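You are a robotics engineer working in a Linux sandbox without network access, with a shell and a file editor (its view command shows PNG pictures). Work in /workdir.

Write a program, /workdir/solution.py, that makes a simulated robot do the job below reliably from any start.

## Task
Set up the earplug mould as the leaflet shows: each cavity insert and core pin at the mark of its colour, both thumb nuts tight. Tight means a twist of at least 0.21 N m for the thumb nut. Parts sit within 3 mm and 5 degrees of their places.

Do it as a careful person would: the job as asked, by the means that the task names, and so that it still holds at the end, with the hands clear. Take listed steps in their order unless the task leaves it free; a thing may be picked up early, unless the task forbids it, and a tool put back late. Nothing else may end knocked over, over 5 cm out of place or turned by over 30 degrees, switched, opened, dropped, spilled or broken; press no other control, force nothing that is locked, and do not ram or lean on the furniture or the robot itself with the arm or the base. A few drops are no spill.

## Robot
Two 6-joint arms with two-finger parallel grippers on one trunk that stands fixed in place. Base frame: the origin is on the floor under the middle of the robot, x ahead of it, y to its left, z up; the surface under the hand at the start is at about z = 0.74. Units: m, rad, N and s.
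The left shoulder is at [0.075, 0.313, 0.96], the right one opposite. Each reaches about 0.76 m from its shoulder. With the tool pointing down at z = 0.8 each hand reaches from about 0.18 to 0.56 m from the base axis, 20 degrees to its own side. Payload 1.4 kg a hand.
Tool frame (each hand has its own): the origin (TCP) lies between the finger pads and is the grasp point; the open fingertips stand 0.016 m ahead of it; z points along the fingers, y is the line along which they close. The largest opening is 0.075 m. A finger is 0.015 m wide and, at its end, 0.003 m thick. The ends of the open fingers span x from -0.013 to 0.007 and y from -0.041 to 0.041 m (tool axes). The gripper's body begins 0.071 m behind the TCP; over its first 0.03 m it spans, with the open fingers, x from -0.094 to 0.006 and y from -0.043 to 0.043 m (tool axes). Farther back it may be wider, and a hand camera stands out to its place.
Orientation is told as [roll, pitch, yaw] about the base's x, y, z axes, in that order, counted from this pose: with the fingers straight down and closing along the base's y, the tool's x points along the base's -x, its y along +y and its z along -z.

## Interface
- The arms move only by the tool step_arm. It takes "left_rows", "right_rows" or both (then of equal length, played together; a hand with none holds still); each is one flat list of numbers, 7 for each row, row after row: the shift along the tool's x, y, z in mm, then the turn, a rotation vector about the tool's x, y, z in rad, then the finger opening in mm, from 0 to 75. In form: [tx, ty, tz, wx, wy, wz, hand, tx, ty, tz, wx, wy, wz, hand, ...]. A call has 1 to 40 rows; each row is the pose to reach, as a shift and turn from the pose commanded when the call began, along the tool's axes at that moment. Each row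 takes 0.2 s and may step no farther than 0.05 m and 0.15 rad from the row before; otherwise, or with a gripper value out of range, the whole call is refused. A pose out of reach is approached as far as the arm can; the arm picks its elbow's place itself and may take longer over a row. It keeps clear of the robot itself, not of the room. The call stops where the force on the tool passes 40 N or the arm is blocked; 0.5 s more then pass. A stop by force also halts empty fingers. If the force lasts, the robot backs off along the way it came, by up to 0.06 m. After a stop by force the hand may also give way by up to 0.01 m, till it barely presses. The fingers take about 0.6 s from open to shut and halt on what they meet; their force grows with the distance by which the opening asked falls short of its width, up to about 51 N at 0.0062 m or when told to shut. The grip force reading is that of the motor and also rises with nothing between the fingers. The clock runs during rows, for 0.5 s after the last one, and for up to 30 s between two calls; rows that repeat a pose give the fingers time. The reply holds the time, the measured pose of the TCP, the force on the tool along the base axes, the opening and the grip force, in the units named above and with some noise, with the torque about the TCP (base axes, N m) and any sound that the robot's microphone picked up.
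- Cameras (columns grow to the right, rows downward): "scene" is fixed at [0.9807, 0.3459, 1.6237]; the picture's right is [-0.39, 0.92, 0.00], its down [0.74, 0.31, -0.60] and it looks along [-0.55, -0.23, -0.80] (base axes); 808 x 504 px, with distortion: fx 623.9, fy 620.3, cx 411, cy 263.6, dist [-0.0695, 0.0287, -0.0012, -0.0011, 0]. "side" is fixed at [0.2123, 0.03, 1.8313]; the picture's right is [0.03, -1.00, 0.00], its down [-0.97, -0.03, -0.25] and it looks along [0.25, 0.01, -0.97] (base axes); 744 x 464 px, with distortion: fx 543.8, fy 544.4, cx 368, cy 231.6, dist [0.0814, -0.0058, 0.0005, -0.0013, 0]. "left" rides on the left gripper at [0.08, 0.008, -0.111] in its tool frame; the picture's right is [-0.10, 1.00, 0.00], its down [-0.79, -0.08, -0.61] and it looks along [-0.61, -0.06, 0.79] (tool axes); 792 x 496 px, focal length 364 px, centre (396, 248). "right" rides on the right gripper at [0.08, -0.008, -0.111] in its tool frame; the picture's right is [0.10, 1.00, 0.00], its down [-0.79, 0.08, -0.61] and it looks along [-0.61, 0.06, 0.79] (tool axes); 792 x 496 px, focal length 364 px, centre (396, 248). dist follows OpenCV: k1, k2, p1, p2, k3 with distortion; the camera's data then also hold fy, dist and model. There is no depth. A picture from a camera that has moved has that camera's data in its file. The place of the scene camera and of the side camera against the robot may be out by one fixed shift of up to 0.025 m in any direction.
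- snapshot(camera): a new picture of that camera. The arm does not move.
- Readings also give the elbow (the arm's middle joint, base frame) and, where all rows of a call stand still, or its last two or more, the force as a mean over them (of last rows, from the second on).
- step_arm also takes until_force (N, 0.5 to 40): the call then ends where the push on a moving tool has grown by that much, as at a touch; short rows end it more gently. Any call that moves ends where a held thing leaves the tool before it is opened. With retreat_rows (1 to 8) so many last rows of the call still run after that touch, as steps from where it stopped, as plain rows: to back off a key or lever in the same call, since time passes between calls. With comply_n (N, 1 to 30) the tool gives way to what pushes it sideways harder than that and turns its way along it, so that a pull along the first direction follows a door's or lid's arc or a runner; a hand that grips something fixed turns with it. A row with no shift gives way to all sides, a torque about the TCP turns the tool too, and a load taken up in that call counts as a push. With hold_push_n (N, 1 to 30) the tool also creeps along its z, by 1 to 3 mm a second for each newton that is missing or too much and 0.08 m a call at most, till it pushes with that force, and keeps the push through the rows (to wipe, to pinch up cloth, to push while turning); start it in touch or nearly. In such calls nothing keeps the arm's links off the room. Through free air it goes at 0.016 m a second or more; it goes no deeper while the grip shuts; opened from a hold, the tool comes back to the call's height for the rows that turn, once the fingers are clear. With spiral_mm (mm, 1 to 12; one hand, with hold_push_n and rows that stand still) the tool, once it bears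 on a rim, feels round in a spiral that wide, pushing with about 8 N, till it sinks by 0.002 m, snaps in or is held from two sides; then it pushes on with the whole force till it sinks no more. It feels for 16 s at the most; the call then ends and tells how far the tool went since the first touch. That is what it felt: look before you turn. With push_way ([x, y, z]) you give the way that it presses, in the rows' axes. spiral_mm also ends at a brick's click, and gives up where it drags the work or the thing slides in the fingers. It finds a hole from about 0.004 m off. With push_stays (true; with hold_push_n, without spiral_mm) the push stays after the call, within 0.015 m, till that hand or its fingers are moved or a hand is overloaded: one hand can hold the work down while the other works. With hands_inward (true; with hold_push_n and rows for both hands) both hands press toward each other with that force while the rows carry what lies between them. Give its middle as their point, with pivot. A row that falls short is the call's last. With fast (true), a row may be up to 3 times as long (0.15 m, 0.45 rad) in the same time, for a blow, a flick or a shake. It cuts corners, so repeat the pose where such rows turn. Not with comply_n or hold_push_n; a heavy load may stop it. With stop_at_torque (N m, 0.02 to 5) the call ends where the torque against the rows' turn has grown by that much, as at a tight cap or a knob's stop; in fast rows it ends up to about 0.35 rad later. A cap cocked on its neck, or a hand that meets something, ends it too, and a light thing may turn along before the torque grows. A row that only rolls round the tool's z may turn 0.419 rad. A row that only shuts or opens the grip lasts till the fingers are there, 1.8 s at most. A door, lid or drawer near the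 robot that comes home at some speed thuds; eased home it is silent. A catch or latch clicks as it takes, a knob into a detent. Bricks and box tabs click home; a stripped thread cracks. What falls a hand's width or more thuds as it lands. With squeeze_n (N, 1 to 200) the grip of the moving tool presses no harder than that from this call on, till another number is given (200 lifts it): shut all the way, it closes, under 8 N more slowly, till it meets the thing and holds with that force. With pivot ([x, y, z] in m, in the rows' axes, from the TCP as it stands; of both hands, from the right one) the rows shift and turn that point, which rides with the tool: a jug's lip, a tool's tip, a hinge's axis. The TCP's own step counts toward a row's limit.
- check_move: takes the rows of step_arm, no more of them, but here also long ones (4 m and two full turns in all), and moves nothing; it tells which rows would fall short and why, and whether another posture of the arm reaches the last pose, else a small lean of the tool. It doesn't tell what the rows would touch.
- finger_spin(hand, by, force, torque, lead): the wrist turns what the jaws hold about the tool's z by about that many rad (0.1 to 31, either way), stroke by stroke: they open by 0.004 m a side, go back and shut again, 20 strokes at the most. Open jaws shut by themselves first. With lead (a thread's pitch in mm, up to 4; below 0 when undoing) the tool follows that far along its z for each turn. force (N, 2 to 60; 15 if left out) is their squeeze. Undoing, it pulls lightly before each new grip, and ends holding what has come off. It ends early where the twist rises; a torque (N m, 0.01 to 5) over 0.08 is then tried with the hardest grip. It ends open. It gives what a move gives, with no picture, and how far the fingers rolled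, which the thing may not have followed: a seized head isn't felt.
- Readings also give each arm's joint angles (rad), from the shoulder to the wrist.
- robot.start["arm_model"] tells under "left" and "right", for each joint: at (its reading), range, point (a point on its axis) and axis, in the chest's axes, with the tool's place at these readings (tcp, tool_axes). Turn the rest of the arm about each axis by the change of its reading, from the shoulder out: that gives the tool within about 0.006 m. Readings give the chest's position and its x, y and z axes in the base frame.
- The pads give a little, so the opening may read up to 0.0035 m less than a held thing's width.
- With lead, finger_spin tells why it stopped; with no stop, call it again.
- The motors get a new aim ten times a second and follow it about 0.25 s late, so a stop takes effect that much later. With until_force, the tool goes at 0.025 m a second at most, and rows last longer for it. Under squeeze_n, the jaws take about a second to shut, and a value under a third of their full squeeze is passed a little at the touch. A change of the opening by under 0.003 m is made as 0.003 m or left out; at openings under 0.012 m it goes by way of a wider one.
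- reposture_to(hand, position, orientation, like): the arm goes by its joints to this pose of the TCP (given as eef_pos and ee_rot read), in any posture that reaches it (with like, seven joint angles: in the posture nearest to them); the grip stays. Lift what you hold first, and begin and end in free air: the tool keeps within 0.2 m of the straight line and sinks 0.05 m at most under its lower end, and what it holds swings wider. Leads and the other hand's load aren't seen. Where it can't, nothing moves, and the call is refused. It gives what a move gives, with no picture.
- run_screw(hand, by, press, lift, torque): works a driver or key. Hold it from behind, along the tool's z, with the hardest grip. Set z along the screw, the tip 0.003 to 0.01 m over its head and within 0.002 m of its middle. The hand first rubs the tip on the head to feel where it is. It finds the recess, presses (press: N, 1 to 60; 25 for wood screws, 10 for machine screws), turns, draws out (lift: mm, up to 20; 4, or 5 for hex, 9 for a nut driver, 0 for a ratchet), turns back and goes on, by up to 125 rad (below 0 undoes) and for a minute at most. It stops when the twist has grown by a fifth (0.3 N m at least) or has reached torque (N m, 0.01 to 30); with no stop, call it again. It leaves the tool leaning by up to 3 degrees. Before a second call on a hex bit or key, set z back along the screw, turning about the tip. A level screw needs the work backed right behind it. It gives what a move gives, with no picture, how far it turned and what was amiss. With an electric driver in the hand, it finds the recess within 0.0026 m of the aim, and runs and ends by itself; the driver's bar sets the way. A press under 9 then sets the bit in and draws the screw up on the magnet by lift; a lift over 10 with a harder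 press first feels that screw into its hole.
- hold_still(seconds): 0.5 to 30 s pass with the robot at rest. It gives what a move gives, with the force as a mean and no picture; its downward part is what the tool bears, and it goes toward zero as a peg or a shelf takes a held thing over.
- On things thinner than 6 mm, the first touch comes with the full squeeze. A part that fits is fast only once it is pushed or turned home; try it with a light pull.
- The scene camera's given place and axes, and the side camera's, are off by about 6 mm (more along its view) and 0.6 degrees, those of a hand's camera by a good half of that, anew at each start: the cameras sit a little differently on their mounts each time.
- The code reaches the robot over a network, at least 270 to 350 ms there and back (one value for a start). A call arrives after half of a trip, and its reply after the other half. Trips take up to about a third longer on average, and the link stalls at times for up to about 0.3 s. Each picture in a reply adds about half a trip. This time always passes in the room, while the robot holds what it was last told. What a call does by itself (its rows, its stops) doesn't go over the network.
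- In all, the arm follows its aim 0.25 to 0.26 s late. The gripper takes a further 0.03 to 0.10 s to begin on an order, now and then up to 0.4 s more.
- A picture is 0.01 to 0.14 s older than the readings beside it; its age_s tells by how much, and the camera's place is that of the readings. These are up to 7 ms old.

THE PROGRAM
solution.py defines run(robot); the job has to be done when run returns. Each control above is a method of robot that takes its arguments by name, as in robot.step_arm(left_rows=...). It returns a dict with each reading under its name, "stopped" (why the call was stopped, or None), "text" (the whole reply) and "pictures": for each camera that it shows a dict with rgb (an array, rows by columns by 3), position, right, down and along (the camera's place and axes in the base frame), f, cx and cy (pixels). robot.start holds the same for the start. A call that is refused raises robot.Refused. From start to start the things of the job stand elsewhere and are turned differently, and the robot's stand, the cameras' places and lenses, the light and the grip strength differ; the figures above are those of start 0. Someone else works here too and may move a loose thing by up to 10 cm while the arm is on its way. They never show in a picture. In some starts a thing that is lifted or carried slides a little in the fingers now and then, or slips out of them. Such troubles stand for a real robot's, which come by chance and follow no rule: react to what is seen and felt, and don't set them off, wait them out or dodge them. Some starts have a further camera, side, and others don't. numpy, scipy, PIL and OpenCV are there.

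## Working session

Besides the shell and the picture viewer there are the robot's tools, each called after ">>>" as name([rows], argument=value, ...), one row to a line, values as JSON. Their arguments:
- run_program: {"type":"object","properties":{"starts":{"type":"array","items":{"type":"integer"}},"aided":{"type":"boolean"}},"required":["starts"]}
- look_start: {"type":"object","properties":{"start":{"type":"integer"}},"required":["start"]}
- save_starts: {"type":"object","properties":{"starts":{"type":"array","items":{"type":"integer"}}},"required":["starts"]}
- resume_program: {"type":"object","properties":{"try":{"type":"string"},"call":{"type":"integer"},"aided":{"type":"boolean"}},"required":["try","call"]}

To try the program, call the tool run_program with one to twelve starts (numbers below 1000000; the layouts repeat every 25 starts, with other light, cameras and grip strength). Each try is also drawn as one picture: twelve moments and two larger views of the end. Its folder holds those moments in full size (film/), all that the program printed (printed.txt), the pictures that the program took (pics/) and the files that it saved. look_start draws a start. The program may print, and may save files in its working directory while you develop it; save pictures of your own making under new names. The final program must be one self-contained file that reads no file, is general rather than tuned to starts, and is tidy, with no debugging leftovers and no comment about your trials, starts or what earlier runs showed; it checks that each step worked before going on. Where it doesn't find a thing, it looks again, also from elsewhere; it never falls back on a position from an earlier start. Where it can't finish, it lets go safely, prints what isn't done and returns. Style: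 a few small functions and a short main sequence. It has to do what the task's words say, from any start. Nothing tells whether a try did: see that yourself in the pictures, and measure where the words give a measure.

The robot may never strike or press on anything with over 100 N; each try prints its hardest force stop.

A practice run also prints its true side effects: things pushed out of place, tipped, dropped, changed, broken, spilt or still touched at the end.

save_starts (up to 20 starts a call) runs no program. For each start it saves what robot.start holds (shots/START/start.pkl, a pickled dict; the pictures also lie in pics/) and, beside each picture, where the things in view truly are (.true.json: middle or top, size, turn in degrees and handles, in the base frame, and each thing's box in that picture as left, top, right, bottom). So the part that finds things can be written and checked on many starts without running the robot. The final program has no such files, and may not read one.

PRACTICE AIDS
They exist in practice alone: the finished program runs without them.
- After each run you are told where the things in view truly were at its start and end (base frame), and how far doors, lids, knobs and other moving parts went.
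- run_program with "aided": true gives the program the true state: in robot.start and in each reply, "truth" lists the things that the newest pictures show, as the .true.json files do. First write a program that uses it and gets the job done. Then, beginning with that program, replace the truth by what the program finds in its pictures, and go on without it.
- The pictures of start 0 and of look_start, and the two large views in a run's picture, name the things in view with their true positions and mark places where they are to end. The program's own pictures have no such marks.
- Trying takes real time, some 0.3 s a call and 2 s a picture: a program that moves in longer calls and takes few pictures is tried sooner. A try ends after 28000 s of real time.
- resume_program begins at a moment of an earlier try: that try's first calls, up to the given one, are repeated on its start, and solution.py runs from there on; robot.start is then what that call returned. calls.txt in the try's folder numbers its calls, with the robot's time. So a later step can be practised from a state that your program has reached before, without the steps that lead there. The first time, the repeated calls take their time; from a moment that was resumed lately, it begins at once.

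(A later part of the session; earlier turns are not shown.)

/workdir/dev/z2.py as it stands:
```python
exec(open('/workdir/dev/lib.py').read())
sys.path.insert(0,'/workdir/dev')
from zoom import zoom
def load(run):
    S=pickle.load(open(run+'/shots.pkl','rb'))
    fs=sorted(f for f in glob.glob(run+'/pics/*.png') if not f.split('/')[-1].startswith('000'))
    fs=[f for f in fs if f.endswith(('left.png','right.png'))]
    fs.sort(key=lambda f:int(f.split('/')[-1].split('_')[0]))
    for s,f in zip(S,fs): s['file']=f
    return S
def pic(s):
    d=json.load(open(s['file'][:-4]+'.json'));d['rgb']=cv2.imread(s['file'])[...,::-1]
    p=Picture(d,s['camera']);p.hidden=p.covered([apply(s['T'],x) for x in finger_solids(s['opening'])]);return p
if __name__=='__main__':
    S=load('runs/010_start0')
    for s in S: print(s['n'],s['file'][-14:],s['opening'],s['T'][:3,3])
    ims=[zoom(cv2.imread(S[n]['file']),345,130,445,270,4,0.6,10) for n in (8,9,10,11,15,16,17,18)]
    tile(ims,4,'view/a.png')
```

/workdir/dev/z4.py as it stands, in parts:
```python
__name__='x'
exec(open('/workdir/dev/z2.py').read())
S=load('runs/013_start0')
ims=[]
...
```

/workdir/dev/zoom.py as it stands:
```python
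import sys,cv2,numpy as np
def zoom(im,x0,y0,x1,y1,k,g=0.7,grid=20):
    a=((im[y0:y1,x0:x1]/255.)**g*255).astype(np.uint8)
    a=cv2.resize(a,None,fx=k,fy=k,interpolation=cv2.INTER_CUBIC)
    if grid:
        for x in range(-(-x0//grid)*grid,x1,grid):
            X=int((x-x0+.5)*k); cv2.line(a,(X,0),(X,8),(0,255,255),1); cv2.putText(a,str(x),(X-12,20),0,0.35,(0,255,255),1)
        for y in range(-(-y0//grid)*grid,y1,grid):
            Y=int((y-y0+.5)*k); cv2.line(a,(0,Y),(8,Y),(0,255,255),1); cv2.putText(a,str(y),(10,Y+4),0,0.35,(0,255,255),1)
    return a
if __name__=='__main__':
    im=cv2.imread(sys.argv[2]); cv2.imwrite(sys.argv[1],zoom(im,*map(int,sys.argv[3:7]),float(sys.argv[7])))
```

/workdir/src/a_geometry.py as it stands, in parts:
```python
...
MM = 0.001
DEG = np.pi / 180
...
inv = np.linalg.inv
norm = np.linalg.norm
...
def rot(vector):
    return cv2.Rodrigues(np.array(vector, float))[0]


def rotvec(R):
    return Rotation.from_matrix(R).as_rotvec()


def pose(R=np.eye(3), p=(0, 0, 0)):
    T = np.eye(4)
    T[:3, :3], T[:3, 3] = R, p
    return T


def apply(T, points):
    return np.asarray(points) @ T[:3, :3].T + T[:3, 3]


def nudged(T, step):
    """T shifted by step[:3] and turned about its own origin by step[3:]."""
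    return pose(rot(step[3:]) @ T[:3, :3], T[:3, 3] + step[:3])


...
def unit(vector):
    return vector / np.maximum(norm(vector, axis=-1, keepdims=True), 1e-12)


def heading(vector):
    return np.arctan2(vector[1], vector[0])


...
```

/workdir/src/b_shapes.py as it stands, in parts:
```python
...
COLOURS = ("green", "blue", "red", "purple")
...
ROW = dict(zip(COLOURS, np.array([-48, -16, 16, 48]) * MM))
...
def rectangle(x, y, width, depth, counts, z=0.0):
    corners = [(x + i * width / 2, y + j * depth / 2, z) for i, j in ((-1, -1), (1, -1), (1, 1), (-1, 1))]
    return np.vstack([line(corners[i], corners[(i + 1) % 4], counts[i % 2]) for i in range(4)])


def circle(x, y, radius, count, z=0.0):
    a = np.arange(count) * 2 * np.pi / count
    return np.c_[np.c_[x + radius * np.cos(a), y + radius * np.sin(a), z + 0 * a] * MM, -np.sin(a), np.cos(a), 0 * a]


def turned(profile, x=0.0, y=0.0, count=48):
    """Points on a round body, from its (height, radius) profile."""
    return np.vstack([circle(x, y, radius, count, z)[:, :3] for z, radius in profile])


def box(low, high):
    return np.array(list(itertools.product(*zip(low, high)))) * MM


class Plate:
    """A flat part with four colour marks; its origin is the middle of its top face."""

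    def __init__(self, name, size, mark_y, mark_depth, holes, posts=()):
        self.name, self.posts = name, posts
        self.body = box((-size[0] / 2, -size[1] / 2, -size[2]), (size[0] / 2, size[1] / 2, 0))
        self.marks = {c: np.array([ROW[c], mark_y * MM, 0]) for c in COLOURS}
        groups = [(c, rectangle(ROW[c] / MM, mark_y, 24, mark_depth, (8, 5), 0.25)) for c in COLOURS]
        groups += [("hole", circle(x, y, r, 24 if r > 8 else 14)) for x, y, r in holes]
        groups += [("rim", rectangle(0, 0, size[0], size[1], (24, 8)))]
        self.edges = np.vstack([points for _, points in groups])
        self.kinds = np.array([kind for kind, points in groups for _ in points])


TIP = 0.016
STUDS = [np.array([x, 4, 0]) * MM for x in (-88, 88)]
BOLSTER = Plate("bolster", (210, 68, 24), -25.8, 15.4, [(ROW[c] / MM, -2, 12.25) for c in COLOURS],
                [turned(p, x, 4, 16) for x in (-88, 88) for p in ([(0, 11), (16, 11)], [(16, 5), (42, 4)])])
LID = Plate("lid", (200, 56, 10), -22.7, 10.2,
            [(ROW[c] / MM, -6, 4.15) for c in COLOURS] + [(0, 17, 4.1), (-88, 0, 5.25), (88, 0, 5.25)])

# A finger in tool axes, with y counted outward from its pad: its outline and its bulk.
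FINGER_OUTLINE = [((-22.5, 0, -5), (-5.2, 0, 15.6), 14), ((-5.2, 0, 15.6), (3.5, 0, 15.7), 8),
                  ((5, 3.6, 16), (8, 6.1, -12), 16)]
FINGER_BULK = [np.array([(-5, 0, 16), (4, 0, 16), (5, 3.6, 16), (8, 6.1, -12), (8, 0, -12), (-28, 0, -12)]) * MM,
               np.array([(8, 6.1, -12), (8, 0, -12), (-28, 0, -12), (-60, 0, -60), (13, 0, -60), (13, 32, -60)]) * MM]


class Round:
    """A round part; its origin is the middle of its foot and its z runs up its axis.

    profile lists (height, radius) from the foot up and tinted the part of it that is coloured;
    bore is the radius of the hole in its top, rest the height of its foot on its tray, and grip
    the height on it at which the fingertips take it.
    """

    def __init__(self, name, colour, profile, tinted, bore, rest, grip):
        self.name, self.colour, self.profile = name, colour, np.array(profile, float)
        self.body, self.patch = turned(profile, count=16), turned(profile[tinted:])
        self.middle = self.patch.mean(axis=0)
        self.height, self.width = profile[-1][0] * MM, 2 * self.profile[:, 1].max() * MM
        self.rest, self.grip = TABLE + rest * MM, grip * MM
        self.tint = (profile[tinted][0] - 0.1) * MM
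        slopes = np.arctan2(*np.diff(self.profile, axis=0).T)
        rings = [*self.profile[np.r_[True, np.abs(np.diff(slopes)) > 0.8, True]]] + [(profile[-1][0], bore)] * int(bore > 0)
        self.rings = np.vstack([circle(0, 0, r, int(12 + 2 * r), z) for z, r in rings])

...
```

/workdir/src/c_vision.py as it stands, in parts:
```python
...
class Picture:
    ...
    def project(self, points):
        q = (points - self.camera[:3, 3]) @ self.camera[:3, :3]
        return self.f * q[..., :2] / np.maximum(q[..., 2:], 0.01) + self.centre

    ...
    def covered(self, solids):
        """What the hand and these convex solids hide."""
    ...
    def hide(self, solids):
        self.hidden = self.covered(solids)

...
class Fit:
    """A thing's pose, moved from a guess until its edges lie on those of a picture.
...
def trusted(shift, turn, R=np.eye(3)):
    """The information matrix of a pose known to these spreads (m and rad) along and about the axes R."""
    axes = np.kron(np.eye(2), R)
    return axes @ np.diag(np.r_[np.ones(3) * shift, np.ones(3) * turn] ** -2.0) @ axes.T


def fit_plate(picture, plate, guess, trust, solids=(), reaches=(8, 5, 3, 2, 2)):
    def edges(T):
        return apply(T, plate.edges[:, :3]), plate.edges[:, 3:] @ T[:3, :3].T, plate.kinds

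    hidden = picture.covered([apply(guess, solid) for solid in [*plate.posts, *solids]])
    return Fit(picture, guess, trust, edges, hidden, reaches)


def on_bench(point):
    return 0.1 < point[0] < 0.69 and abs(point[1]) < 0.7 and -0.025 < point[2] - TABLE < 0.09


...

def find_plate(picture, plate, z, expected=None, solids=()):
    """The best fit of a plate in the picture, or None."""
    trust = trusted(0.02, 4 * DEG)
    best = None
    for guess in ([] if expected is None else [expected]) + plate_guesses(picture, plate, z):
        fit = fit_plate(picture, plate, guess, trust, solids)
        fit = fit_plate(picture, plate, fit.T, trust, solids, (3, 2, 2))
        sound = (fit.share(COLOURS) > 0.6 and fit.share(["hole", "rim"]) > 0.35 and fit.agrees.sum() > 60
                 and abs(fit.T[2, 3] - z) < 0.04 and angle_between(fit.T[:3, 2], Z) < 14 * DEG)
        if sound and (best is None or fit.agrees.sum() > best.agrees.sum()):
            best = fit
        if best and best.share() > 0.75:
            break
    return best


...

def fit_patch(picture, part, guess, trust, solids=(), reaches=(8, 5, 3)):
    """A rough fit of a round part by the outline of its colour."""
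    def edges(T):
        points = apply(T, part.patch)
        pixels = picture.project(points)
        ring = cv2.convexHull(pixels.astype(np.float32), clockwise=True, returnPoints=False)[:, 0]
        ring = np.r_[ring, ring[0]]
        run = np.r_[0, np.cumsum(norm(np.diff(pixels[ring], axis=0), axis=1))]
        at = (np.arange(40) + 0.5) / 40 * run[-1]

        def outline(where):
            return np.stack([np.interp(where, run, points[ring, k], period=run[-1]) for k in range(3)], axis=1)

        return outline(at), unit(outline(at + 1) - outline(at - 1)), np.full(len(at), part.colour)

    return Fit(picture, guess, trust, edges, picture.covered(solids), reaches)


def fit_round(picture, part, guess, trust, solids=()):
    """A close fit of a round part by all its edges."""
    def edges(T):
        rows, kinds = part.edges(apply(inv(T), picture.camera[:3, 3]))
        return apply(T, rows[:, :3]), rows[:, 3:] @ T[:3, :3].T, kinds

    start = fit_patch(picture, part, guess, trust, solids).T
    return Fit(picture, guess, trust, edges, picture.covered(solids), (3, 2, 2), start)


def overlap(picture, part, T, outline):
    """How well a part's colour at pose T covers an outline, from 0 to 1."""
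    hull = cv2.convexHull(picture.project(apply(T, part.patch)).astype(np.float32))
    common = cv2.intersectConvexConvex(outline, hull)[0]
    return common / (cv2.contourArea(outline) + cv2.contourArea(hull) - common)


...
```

View /workdir/view/a.png

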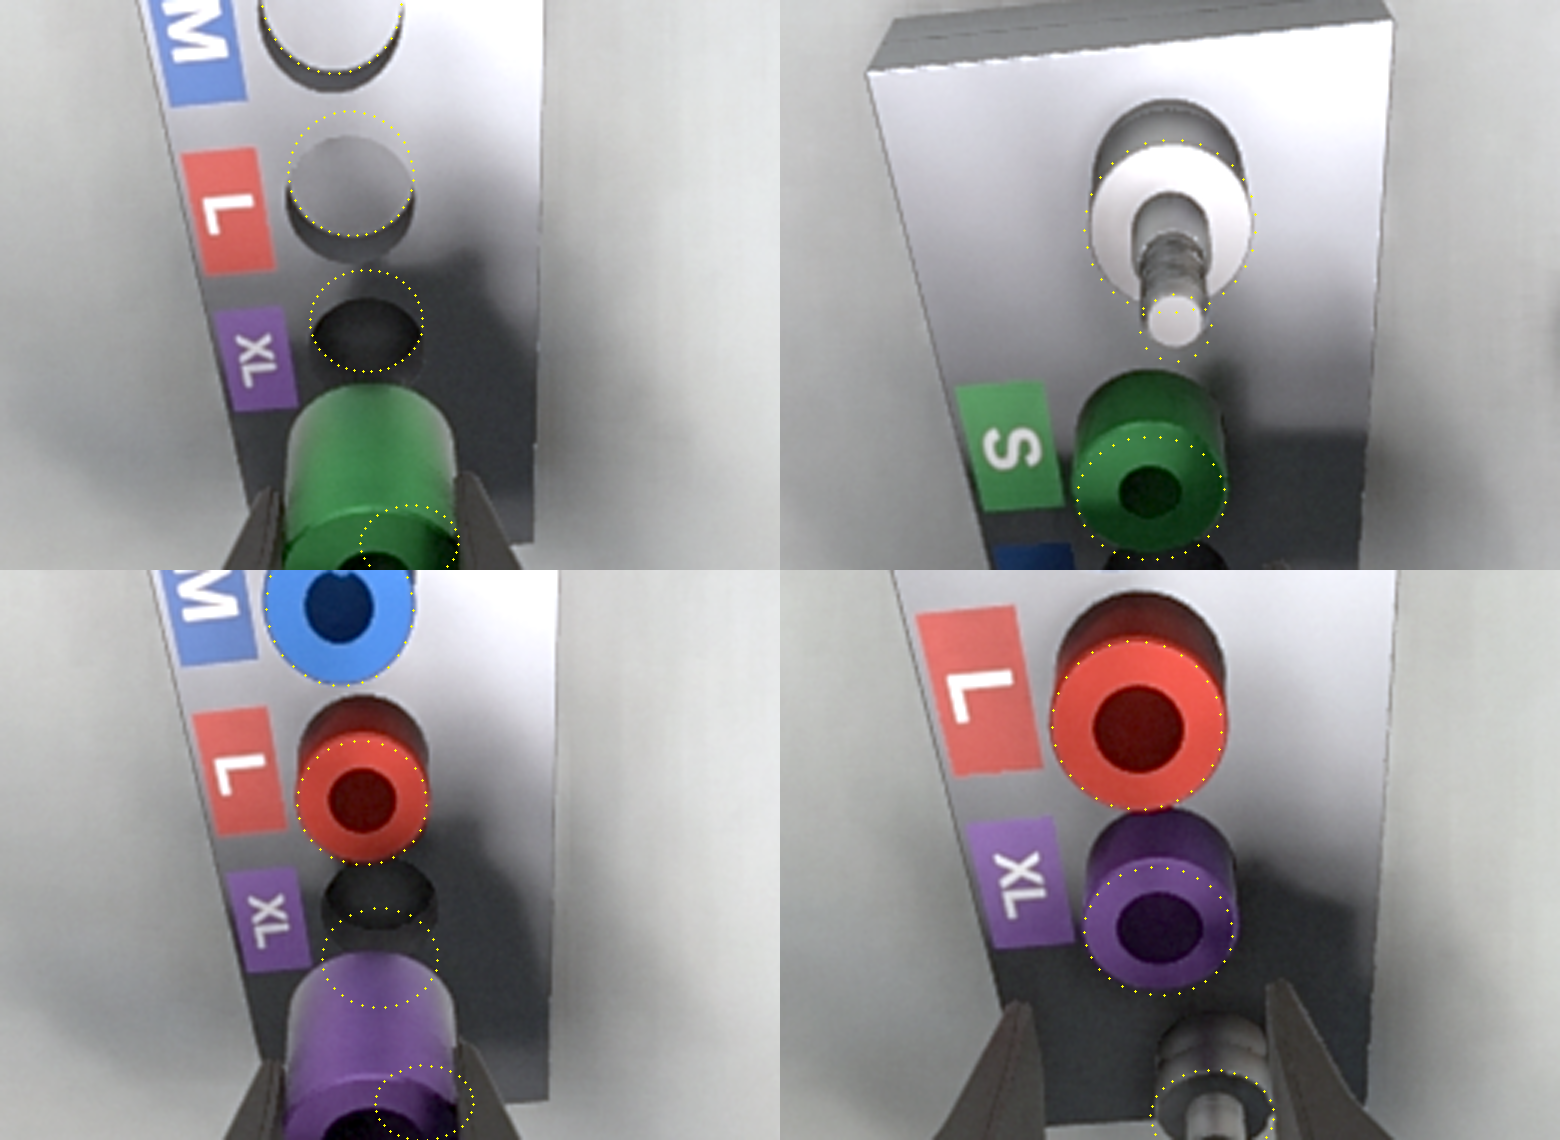

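```bash
cd /workdir && python3 - <<'E'
s=open('src/b_shapes.py').read()
i=s.index('class Plate:');j=s.index('# A finger in tool axes')
s=s[:i]+'''class Plate:
    """A flat part with four colour marks; its origin is the middle of its top face."""

    def __init__(self, name, size, mark_y, mark_depth, holes):
        self.name, self.posts = name, []
        self.body = box((-size[0] / 2, -size[1] / 2, -size[2]), (size[0] / 2, size[1] / 2, 0))
        self.marks = {c: np.array([ROW[c], mark_y * MM, 0]) for c in COLOURS}
        self.groups = [(c, rectangle(ROW[c] / MM, mark_y, 24, mark_depth, (8, 5), 0.25)) for c in COLOURS]
        self.groups += [("hole", circle(x, y, r, 24 if r > 8 else 14)) for x, y, r in holes]
        self.groups += [("rim", rectangle(0, 0, size[0], size[1], (24, 8)))]

    def bearing(self, x, y, top, radius, rings=()):
        """This plate with an upright cylinder on it, whose top shows rings of these radii."""
        plate = copy.copy(self)
        plate.posts = self.posts + [np.array([x, y, top, radius]) * MM]
        plate.groups = self.groups + [("edge", circle(x, y, r, int(10 + 1.5 * r), top)) for r in rings]
        return plate

    def edges(self, eye):
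        """The edges that no post hides from eye, with their kinds."""
        edges = np.vstack([points for _, points in self.groups])
        kinds = np.array([kind for kind, points in self.groups for _ in points])
        for *centre, top, radius in self.posts:
            rise = top - edges[:, 2:3]
            run = (eye[:2] - edges[:, :2]) * rise / np.maximum(eye[2] - edges[:, 2:3], MM)
            share = np.sum((centre - edges[:, :2]) * run, axis=1) / (np.sum(run ** 2, axis=1) + 1e-12)
            nearest = edges[:, :2] + run * np.clip(share, 0, 1)[:, None]
            free = (rise[:, 0] < 0.5 * MM) | (norm(nearest - centre, axis=1) > radius + MM)
            edges, kinds = edges[free], kinds[free]
        return edges, kinds


def with_studs(plate, top, collar):
    for x, y, _ in np.array(STUDS) / MM:
        plate = plate.bearing(x, y - LID_SEAT[1, 3] / MM * (not collar), top, 5, [3.4])
        plate = plate.bearing(x, y, collar, 10, [10]) if collar else plate
    return plate


TIP = 0.016
STUDS = [np.array([x, 4, 0]) * MM for x in (-88, 88)]
LID_SEAT = pose(p=np.array([0, 4, 28]) * MM)
BOLSTER = with_studs(Plate("bolster", (210, 68, 24), -25.8, 15.4, [(ROW[c] / MM, -2, 12.25) for c in COLOURS]), 42, 18)
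LID = Plate("lid", (200, 56, 10), -22.7, 10.2,
            [(ROW[c] / MM, -6, 4.15) for c in COLOURS] + [(0, 17, 4.1), (-88, 0, 5.25), (88, 0, 5.25)])

'''+s[j:]
s=s.replace('''        self.tint = ''','''        self.top_rings = [r for r in (profile[-1][1], bore) if r]
        self.tint = ''')
open('src/b_shapes.py','w').write(s)
s=open('src/a_geometry.py').read()
open('src/a_geometry.py','w').write('import copy\n'+s)

s=open('src/c_vision.py').read()
i=s.index('def fit_plate(');j=s.index('def on_bench(')
s=s[:i]+'''def fit_edges(picture, thing, guess, trust, reaches=(8, 5, 3, 2, 2), start=None):
    """Fit a plate or a round part by its edges."""
    def edges(T):
        rows, kinds = thing.edges(apply(inv(T), picture.camera[:3, 3]))
        return apply(T, rows[:, :3]), rows[:, 3:] @ T[:3, :3].T, kinds

    return Fit(picture, guess, trust, edges, picture.hidden, reaches, start)


'''+s[j:]
s=s.replace("expected=None, solids=()):","expected=None):").replace("fit_plate(picture, plate, guess, trust, solids)","fit_edges(picture, plate, guess, trust)").replace("fit_plate(picture, plate, fit.T, trust, solids, (3, 2, 2))","fit_edges(picture, plate, fit.T, trust, (3, 2, 2))")
s=s.replace('fit.share(["hole", "rim"])','fit.share(["hole", "rim", "edge"])')
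s=s.replace("def fit_patch(picture, part, guess, trust, solids=(), reaches","def fit_patch(picture, part, guess, trust, reaches").replace("edges, picture.covered(solids), reaches)","edges, picture.hidden, reaches)")
i=s.index('def fit_round(');j=s.index('def overlap(')
s=s[:i]+'''def fit_round(picture, part, guess, trust):
    return fit_edges(picture, part, guess, trust, (3, 2, 2), fit_patch(picture, part, guess, trust).T)


'''+s[j:]
open('src/c_vision.py','w').write(s)
E
cat > dev/geo2.py <<'E'
__name__='x'
exec(open('/workdir/dev/z2.py').read())
from scipy.optimize import least_squares
S=load('runs/013_start0')
def model(x,n):
    P=Plate("bolster",(210,68,24),x[0],x[1],[(ROW[c]/MM,x[2],x[3]) for c in COLOURS])
    for sx in(-88,88): P=P.bearing(sx,x[4],x[5],5,[x[6]]).bearing(sx,x[4],x[7],10,[x[8]])
    for i in range(n): P=P.bearing(ROW[COLOURS[i]]/MM,x[2],x[9],12,[x[10],x[11+i]])
    return P
x=np.array([-25.8,15.4,-2,12.25,4,42,3.4,18,10,18,11.4,5,5.5,6,6.5])
V=[]
for n,k in [(3,0),(4,0),(5,0),(8,0),(9,0),(10,0),(11,0),(12,0),(14,0),(15,0),(17,0),(22,0),(36,1),(47,2),(58,3),(42,2),(53,3),(70,4)]:
    p=pic(S[n])
    if n in(22,36,47,58): p.hide([apply(S[n]['T'],turned([(-1,13),(36,13)],count=12))])
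    f=find_plate(p,model(x,k),.764,None if n<23 else last)
    if f: V.append([p,k,f.T,n]);last=f.T
for it in range(3):
    obs=[]
    for v in V:
        p,k,T,n=v;P=model(x,k);f=fit_edges(p,P,T,trusted(.02,.1),(3,2,2));v[2]=f.T
        allp=np.vstack([g for _,g in P.groups]);e,_=P.edges(apply(inv(f.T),p.camera[:3,3]))
        if len(e)!=len(f.seen): obs.append(None);continue
        idx=np.array([np.argmin(norm(allp-r,axis=1)) for r in e]);ok=np.abs(f.miss)<1.6
        w=apply(f.T,e[:,:3]);u=p.project(w);o=unit(p.project(w+1e-4*e[:,3:]@f.T[:3,:3].T)-u)[:,::-1]*[-1,1]
        obs.append((idx[ok],f.seen[ok],o[ok]))
    def res(z):
        out=[(z[:15]-x)*.3];A=[np.vstack([g for _,g in model(z[:15],k).groups])[:,:3] for k in range(5)]
        for i,((p,k,T,n),ob) in enumerate(zip(V,obs)):
            if ob is None: continue
            out.append(np.sum((p.project(apply(nudged(T,z[15+6*i:21+6*i]*1e-3),A[k][ob[0]]))-ob[1])*ob[2],axis=1))
        return np.concatenate(out)
    r=least_squares(res,np.r_[x,np.zeros(6*len(V))],loss='soft_l1',f_scale=.4,max_nfev=6);x=r.x[:15];print(x,np.std(r.fun))
for p,k,T,n in V: print(n,T[:3,3]*1000,rotvec(rot(-heading(T[:3,0])*Z)@T[:3,:3])/DEG,round(heading(T[:3,0])/DEG,2))
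print([s['opening'] for s in S[10:18]])
E
python3 dev/geo2.py; grep -c . runs/013_start0/calls.txt
```

```text
198Traceback (most recent call last):
  File "/workdir/dev/geo2.py", line 32, in <module>
    r=least_squares(res,np.r_[x,np.zeros(6*len(V))],loss='soft_l1',f_scale=.4,max_nfev=6);x=r.x[:15];print(x,np.std(r.fun))
    return func(*args, **kwargs)
    result = trf(vector_fun.fun, vector_fun.jac, x0, f0, J0, lb, ub, ftol, xtol,
                 gtol, max_nfev, x_scale, loss_function, tr_solver,
                 tr_options.copy(), verbose, callback=callback_wrapped)
    return trf_no_bounds(
        fun, jac, x0, f0, J0, ftol, xtol, gtol, max_nfev, x_scale,
        loss_function, tr_solver, tr_options, verbose, callback=callback)
    f_new = fun(x_new)
    self._update_fun()
    ~~~~~~~~~~~~~~~~^^
    self.f = self.fun_wrapped(xp_copy(self.x))
             ~~~~~~~~~~~~~~~~^^^^^^^^^^^^^^^^^
    return np.atleast_1d(self.fun(x))
                         ~~~~~~~~^^^
    return self.f(x, *self.args, **self.kwargs)
           ~~~~~~^^^^^^^^^^^^^^^^^^^^^^^^^^^^^^
  File "/workdir/dev/geo2.py", line 30, in res
    out.append(np.sum((p.project(apply(nudged(T,z[15+6*i:21+6*i]*1e-3),A[k][ob[0]]))-ob[1])*ob[2],axis=1))
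                                                                       ~~~~^^^^^^^
IndexError: index 342 is out of bounds for axis 0 with size 342
```

```bash
cd /workdir && ls -la . src dev exp && wc -l src/*.py && cat src/a_geometry.py src/b_shapes.py
```

```text
.:
total 92
drwxr-xr-x 10 agent agent  4096 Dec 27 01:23 .
drwxr-xr-x 22 root  root   4096 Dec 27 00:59 ..
drwxr-xr-x  3 agent agent  4096 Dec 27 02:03 dev
drwxr-xr-x  2 agent agent  4096 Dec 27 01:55 exp
drwxr-xr-x  2 agent agent  4096 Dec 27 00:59 pics
drwxr-xr-x 15 agent agent  4096 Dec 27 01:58 runs
drwxr-xr-x 27 agent agent  4096 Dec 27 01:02 shots
-rw-r--r--  1 agent agent 48017 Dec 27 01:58 solution.py
drwxr-xr-x  2 agent agent  4096 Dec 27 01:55 src
drwxr-xr-x  3 agent agent  4096 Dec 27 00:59 start0
drwxr-xr-x  2 agent agent  4096 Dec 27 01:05 view

dev:
total 396
drwxr-xr-x  3 agent agent   4096 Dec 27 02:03 .
drwxr-xr-x 10 agent agent   4096 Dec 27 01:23 ..
-rw-r--r--  1 agent agent    762 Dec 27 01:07 Ts.pkl
drwxr-xr-x  2 agent agent   4096 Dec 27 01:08 __pycache__
-rw-r--r--  1 agent agent    620 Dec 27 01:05 an1.py
-rw-r--r--  1 agent agent    677 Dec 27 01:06 an2.py
-rw-r--r--  1 agent agent   2387 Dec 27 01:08 base.py
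-rwxr-xr-x  1 agent agent    214 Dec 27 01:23 build.sh
-rw-r--r--  1 agent agent 257710 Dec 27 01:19 cal.pkl
-rw-r--r--  1 agent agent   1578 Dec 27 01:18 cal0.py
-rw-r--r--  1 agent agent   2016 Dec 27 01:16 cal1.py
-rw-r--r--  1 agent agent   1846 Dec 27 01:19 cal2.py
-rw-r--r--  1 agent agent   1384 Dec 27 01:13 col.py
-rw-r--r--  1 agent agent   2203 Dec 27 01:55 devtools.py
-rw-r--r--  1 agent agent    989 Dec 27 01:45 edge.py
-rw-r--r--  1 agent agent   1375 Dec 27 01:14 fing0.py
-rw-r--r--  1 agent agent    745 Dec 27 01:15 fing1.py
-rw-r--r--  1 agent agent   1619 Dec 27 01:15 fing2.py
-rw-r--r--  1 agent agent   2957 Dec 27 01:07 fit0.py
-rw-r--r--  1 agent agent    527 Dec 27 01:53 fr.py
-rw-r--r--  1 agent agent   2586 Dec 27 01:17 geo1.py
-rw-r--r--  1 agent agent   1987 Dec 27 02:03 geo2.py
-rw-r--r--  1 agent agent   1678 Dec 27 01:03 kin.py
-rw-r--r--  1 agent agent   1214 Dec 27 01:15 lib.py
-rw-r--r--  1 agent agent   1664 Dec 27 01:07 m1.py
-rw-r--r--  1 agent agent   1514 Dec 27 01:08 m2.py
-rw-r--r--  1 agent agent   1280 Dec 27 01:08 m3.py
-rw-r--r--  1 agent agent    643 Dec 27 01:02 mont.py
-rw-r--r--  1 agent agent   1971 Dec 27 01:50 prof.py
-rw-r--r--  1 agent agent   1296 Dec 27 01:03 reach.py
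-rw-r--r--  1 agent agent    565 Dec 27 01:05 sheet.py
-rw-r--r--  1 agent agent   1251 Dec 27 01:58 towsim.py
-rw-r--r--  1 agent agent    387 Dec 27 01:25 z1.py
-rw-r--r--  1 agent agent    899 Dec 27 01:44 z2.py
-rw-r--r--  1 agent agent    201 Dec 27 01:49 z3.py
-rw-r--r--  1 agent agent    707 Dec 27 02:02 z4.py
-rw-r--r--  1 agent agent    698 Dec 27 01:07 zoom.py

exp:
total 20
drwxr-xr-x  2 agent agent 4096 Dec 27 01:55 .
drwxr-xr-x 10 agent agent 4096 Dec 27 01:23 ..
-rw-r--r--  1 agent agent 2335 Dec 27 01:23 e1.py
-rw-r--r--  1 agent agent 2910 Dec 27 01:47 e2.py
-rw-r--r--  1 agent agent  765 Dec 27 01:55 e3.py

src:
total 72
drwxr-xr-x  2 agent agent  4096 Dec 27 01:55 .
drwxr-xr-x 10 agent agent  4096 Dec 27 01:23 ..
-rw-r--r--  1 agent agent  1736 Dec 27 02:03 a_geometry.py
-rw-r--r--  1 agent agent  6935 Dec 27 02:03 b_shapes.py
-rw-r--r--  1 agent agent 12498 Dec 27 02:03 c_vision.py
-rw-r--r--  1 agent agent 11152 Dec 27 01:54 d_arm.py
-rw-r--r--  1 agent agent  4312 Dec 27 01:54 e_mould.py
-rw-r--r--  1 agent agent  4189 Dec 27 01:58 f_tow.py
-rw-r--r--  1 agent agent  5241 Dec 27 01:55 g_parts.py
   77 src/a_geometry.py
  132 src/b_shapes.py
  259 src/c_vision.py
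  246 src/d_arm.py
   95 src/e_mould.py
  105 src/f_tow.py
  122 src/g_parts.py
 1036 total
import copy
import itertools

import cv2
import numpy as np
from scipy.spatial.transform import Rotation

MM = 0.001
DEG = np.pi / 180
X, Y, Z = np.eye(3)
DOWN = np.diag([-1.0, 1.0, -1.0])
inv = np.linalg.inv
norm = np.linalg.norm


# ---------------------------------------------------------------- geometry

def rot(vector):
    return cv2.Rodrigues(np.array(vector, float))[0]


def rotvec(R):
    return Rotation.from_matrix(R).as_rotvec()


def pose(R=np.eye(3), p=(0, 0, 0)):
    T = np.eye(4)
    T[:3, :3], T[:3, 3] = R, p
    return T


def apply(T, points):
    return np.asarray(points) @ T[:3, :3].T + T[:3, 3]


def nudged(T, step):
    """T shifted by step[:3] and turned about its own origin by step[3:]."""
    return pose(rot(step[3:]) @ T[:3, :3], T[:3, 3] + step[:3])


def shifted(T, shift):
    return pose(T[:3, :3], T[:3, 3] + shift)


def offset(T, origin):
    """The step that nudges origin to T."""
    return np.r_[T[:3, 3] - origin[:3, 3], rotvec(T[:3, :3] @ origin[:3, :3].T)]


def unit(vector):
    return vector / np.maximum(norm(vector, axis=-1, keepdims=True), 1e-12)


def heading(vector):
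    return np.arctan2(vector[1], vector[0])


def level(yaw):
    return np.array([np.cos(yaw), np.sin(yaw), 0.0])


def wrap(angle):
    return (angle + np.pi) % (2 * np.pi) - np.pi


def angle_between(a, b):
    return np.arctan2(norm(np.cross(a, b)), np.dot(a, b))


def swing(a, b):
    """The shortest turn that takes direction a to direction b."""
    return rot(unit(np.cross(a, b) + 1e-9 * Y) * angle_between(a, b))


def facing(yaw, lean=0.0, roll=0.0):
    """Tool axes: fingers down, leant forward by lean, the whole turned by yaw."""
    return rot(yaw * Z) @ rot(-lean * Y) @ rot(roll * X) @ DOWN


# ---------------------------------------------------------------- shapes of the things

TABLE = 0.74
COLOURS = ("green", "blue", "red", "purple")
HUES = {"red": (-16, 10), "orange": (10, 29), "brass": (29, 66), "green": (100, 160),
        "blue": (200, 242), "purple": (250, 300)}
ROW = dict(zip(COLOURS, np.array([-48, -16, 16, 48]) * MM))


def line(a, b, count):
    """Edge points as rows of place and direction; the inside lies to their left."""
    a, b = np.array(a, float), np.array(b, float)
    t = np.linspace(0, 1, count + 2)[1:-1, None]
    return np.c_[(a + t * (b - a)) * MM, np.tile(unit(b - a), (count, 1))]


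def rectangle(x, y, width, depth, counts, z=0.0):
    corners = [(x + i * width / 2, y + j * depth / 2, z) for i, j in ((-1, -1), (1, -1), (1, 1), (-1, 1))]
    return np.vstack([line(corners[i], corners[(i + 1) % 4], counts[i % 2]) for i in range(4)])


def circle(x, y, radius, count, z=0.0):
    a = np.arange(count) * 2 * np.pi / count
    return np.c_[np.c_[x + radius * np.cos(a), y + radius * np.sin(a), z + 0 * a] * MM, -np.sin(a), np.cos(a), 0 * a]


def turned(profile, x=0.0, y=0.0, count=48):
    """Points on a round body, from its (height, radius) profile."""
    return np.vstack([circle(x, y, radius, count, z)[:, :3] for z, radius in profile])


def box(low, high):
    return np.array(list(itertools.product(*zip(low, high)))) * MM


class Plate:
    """A flat part with four colour marks; its origin is the middle of its top face."""

    def __init__(self, name, size, mark_y, mark_depth, holes):
        self.name, self.posts = name, []
        self.body = box((-size[0] / 2, -size[1] / 2, -size[2]), (size[0] / 2, size[1] / 2, 0))
        self.marks = {c: np.array([ROW[c], mark_y * MM, 0]) for c in COLOURS}
        self.groups = [(c, rectangle(ROW[c] / MM, mark_y, 24, mark_depth, (8, 5), 0.25)) for c in COLOURS]
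        self.groups += [("hole", circle(x, y, r, 24 if r > 8 else 14)) for x, y, r in holes]
        self.groups += [("rim", rectangle(0, 0, size[0], size[1], (24, 8)))]

    def bearing(self, x, y, top, radius, rings=()):
        """This plate with an upright cylinder on it, whose top shows rings of these radii."""
        plate = copy.copy(self)
        plate.posts = self.posts + [np.array([x, y, top, radius]) * MM]
        plate.groups = self.groups + [("edge", circle(x, y, r, int(10 + 1.5 * r), top)) for r in rings]
        return plate

    def edges(self, eye):
        """The edges that no post hides from eye, with their kinds."""
        edges = np.vstack([points for _, points in self.groups])
        kinds = np.array([kind for kind, points in self.groups for _ in points])
        for *centre, top, radius in self.posts:
            rise = top - edges[:, 2:3]
            run = (eye[:2] - edges[:, :2]) * rise / np.maximum(eye[2] - edges[:, 2:3], MM)
            share = np.sum((centre - edges[:, :2]) * run, axis=1) / (np.sum(run ** 2, axis=1) + 1e-12)
            nearest = edges[:, :2] + run * np.clip(share, 0, 1)[:, None]
            free = (rise[:, 0] < 0.5 * MM) | (norm(nearest - centre, axis=1) > radius + MM)
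            edges, kinds = edges[free], kinds[free]
        return edges, kinds


def with_studs(plate, top, collar):
    for x, y, _ in np.array(STUDS) / MM:
        plate = plate.bearing(x, y - LID_SEAT[1, 3] / MM * (not collar), top, 5, [3.4])
        plate = plate.bearing(x, y, collar, 10, [10]) if collar else plate
    return plate


TIP = 0.016
STUDS = [np.array([x, 4, 0]) * MM for x in (-88, 88)]
LID_SEAT = pose(p=np.array([0, 4, 28]) * MM)
BOLSTER = with_studs(Plate("bolster", (210, 68, 24), -25.8, 15.4, [(ROW[c] / MM, -2, 12.25) for c in COLOURS]), 42, 18)
LID = Plate("lid", (200, 56, 10), -22.7, 10.2,
            [(ROW[c] / MM, -6, 4.15) for c in COLOURS] + [(0, 17, 4.1), (-88, 0, 5.25), (88, 0, 5.25)])

# A finger in tool axes, with y counted outward from its pad: its outline and its bulk.
FINGER_OUTLINE = [((-22.5, 0, -5), (-5.2, 0, 15.6), 14), ((-5.2, 0, 15.6), (3.5, 0, 15.7), 8),
                  ((5, 3.6, 16), (8, 6.1, -12), 16)]
FINGER_BULK = [np.array([(-5, 0, 16), (4, 0, 16), (5, 3.6, 16), (8, 6.1, -12), (8, 0, -12), (-28, 0, -12)]) * MM,
               np.array([(8, 6.1, -12), (8, 0, -12), (-28, 0, -12), (-60, 0, -60), (13, 0, -60), (13, 32, -60)]) * MM]


class Round:
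    """A round part; its origin is the middle of its foot and its z runs up its axis.

    profile lists (height, radius) from the foot up and tinted the part of it that is coloured;
    bore is the radius of the hole in its top, rest the height of its foot on its tray, and grip
    the height on it at which the fingertips take it.
    """

    def __init__(self, name, colour, profile, tinted, bore, rest, grip):
        self.name, self.colour, self.profile = name, colour, np.array(profile, float)
        self.body, self.patch = turned(profile, count=16), turned(profile[tinted:])
        self.middle = self.patch.mean(axis=0)
        self.height, self.width = profile[-1][0] * MM, 2 * self.profile[:, 1].max() * MM
        self.rest, self.grip = TABLE + rest * MM, grip * MM
        self.top_rings = [r for r in (profile[-1][1], bore) if r]
        self.tint = (profile[tinted][0] - 0.1) * MM
        slopes = np.arctan2(*np.diff(self.profile, axis=0).T)
        rings = [*self.profile[np.r_[True, np.abs(np.diff(slopes)) > 0.8, True]]] + [(profile[-1][0], bore)] * int(bore > 0)
        self.rings = np.vstack([circle(0, 0, r, int(12 + 2 * r), z) for z, r in rings])

    def edges(self, eye):
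        """The rings and flanks that can be seen from eye, with their kinds."""
        edges = [self.rings]
        for (z0, r0), (z1, r1) in zip(self.profile, self.profile[1:]):
            if z1 - z0 > 3:
                reach = (r0 + (r1 - r0) / (z1 - z0) * (eye[2] / MM - z0)) * MM / norm(eye[:2])
                for side in (-1, 1) * int(abs(reach) < 1):
                    out = level(heading(eye) + side * np.arccos(reach))
                    edges.append(line(out * r0 + Z * z0, out * r1 + Z * z1, int((z1 - z0) / 2)))
        edges = np.vstack(edges)
        rays = edges[:, None, :3] / MM + unit(eye - edges[:, None, :3]) * np.geomspace(0.6, 45, 25)[:, None]
        radius = np.interp(rays[..., 2], *self.profile.T, left=0, right=0)
        free = np.all(norm(rays[..., :2], axis=2) > radius - 0.05, axis=1)
        return edges[free], np.where(edges[free, 2] > self.tint, "edge", "rim")


INSERTS = {c: Round(c + " insert", c, [(0.8, 12), (27.6, 11.4)], 0, bore, 4, 17)
           for c, bore in zip(COLOURS, (5, 5.5, 6, 6.5))}
PINS = {c: Round(c + " pin", c, [(0.3, 1), (2, 2.2), (13, 2.2), (13, 3.8), (22.1, 3.8), (22.1, 7.9), (36, 6.8)],
                 5, 0, 6, 26) for c in COLOURS}
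NUT = Round("thumb nut", "brass", [(0, 9), (6.6, 9), (6.6, 13.6), (15.7, 13.4)], 0, 4.6, 3, 7)
NOZZLE = Round("nozzle", "orange", [(0.6, 2.5), (2, 3.8), (8.6, 3.8), (8.6, 5.7), (18.5, 10), (29, 10)], 3, 8.8, 6, 19)
```

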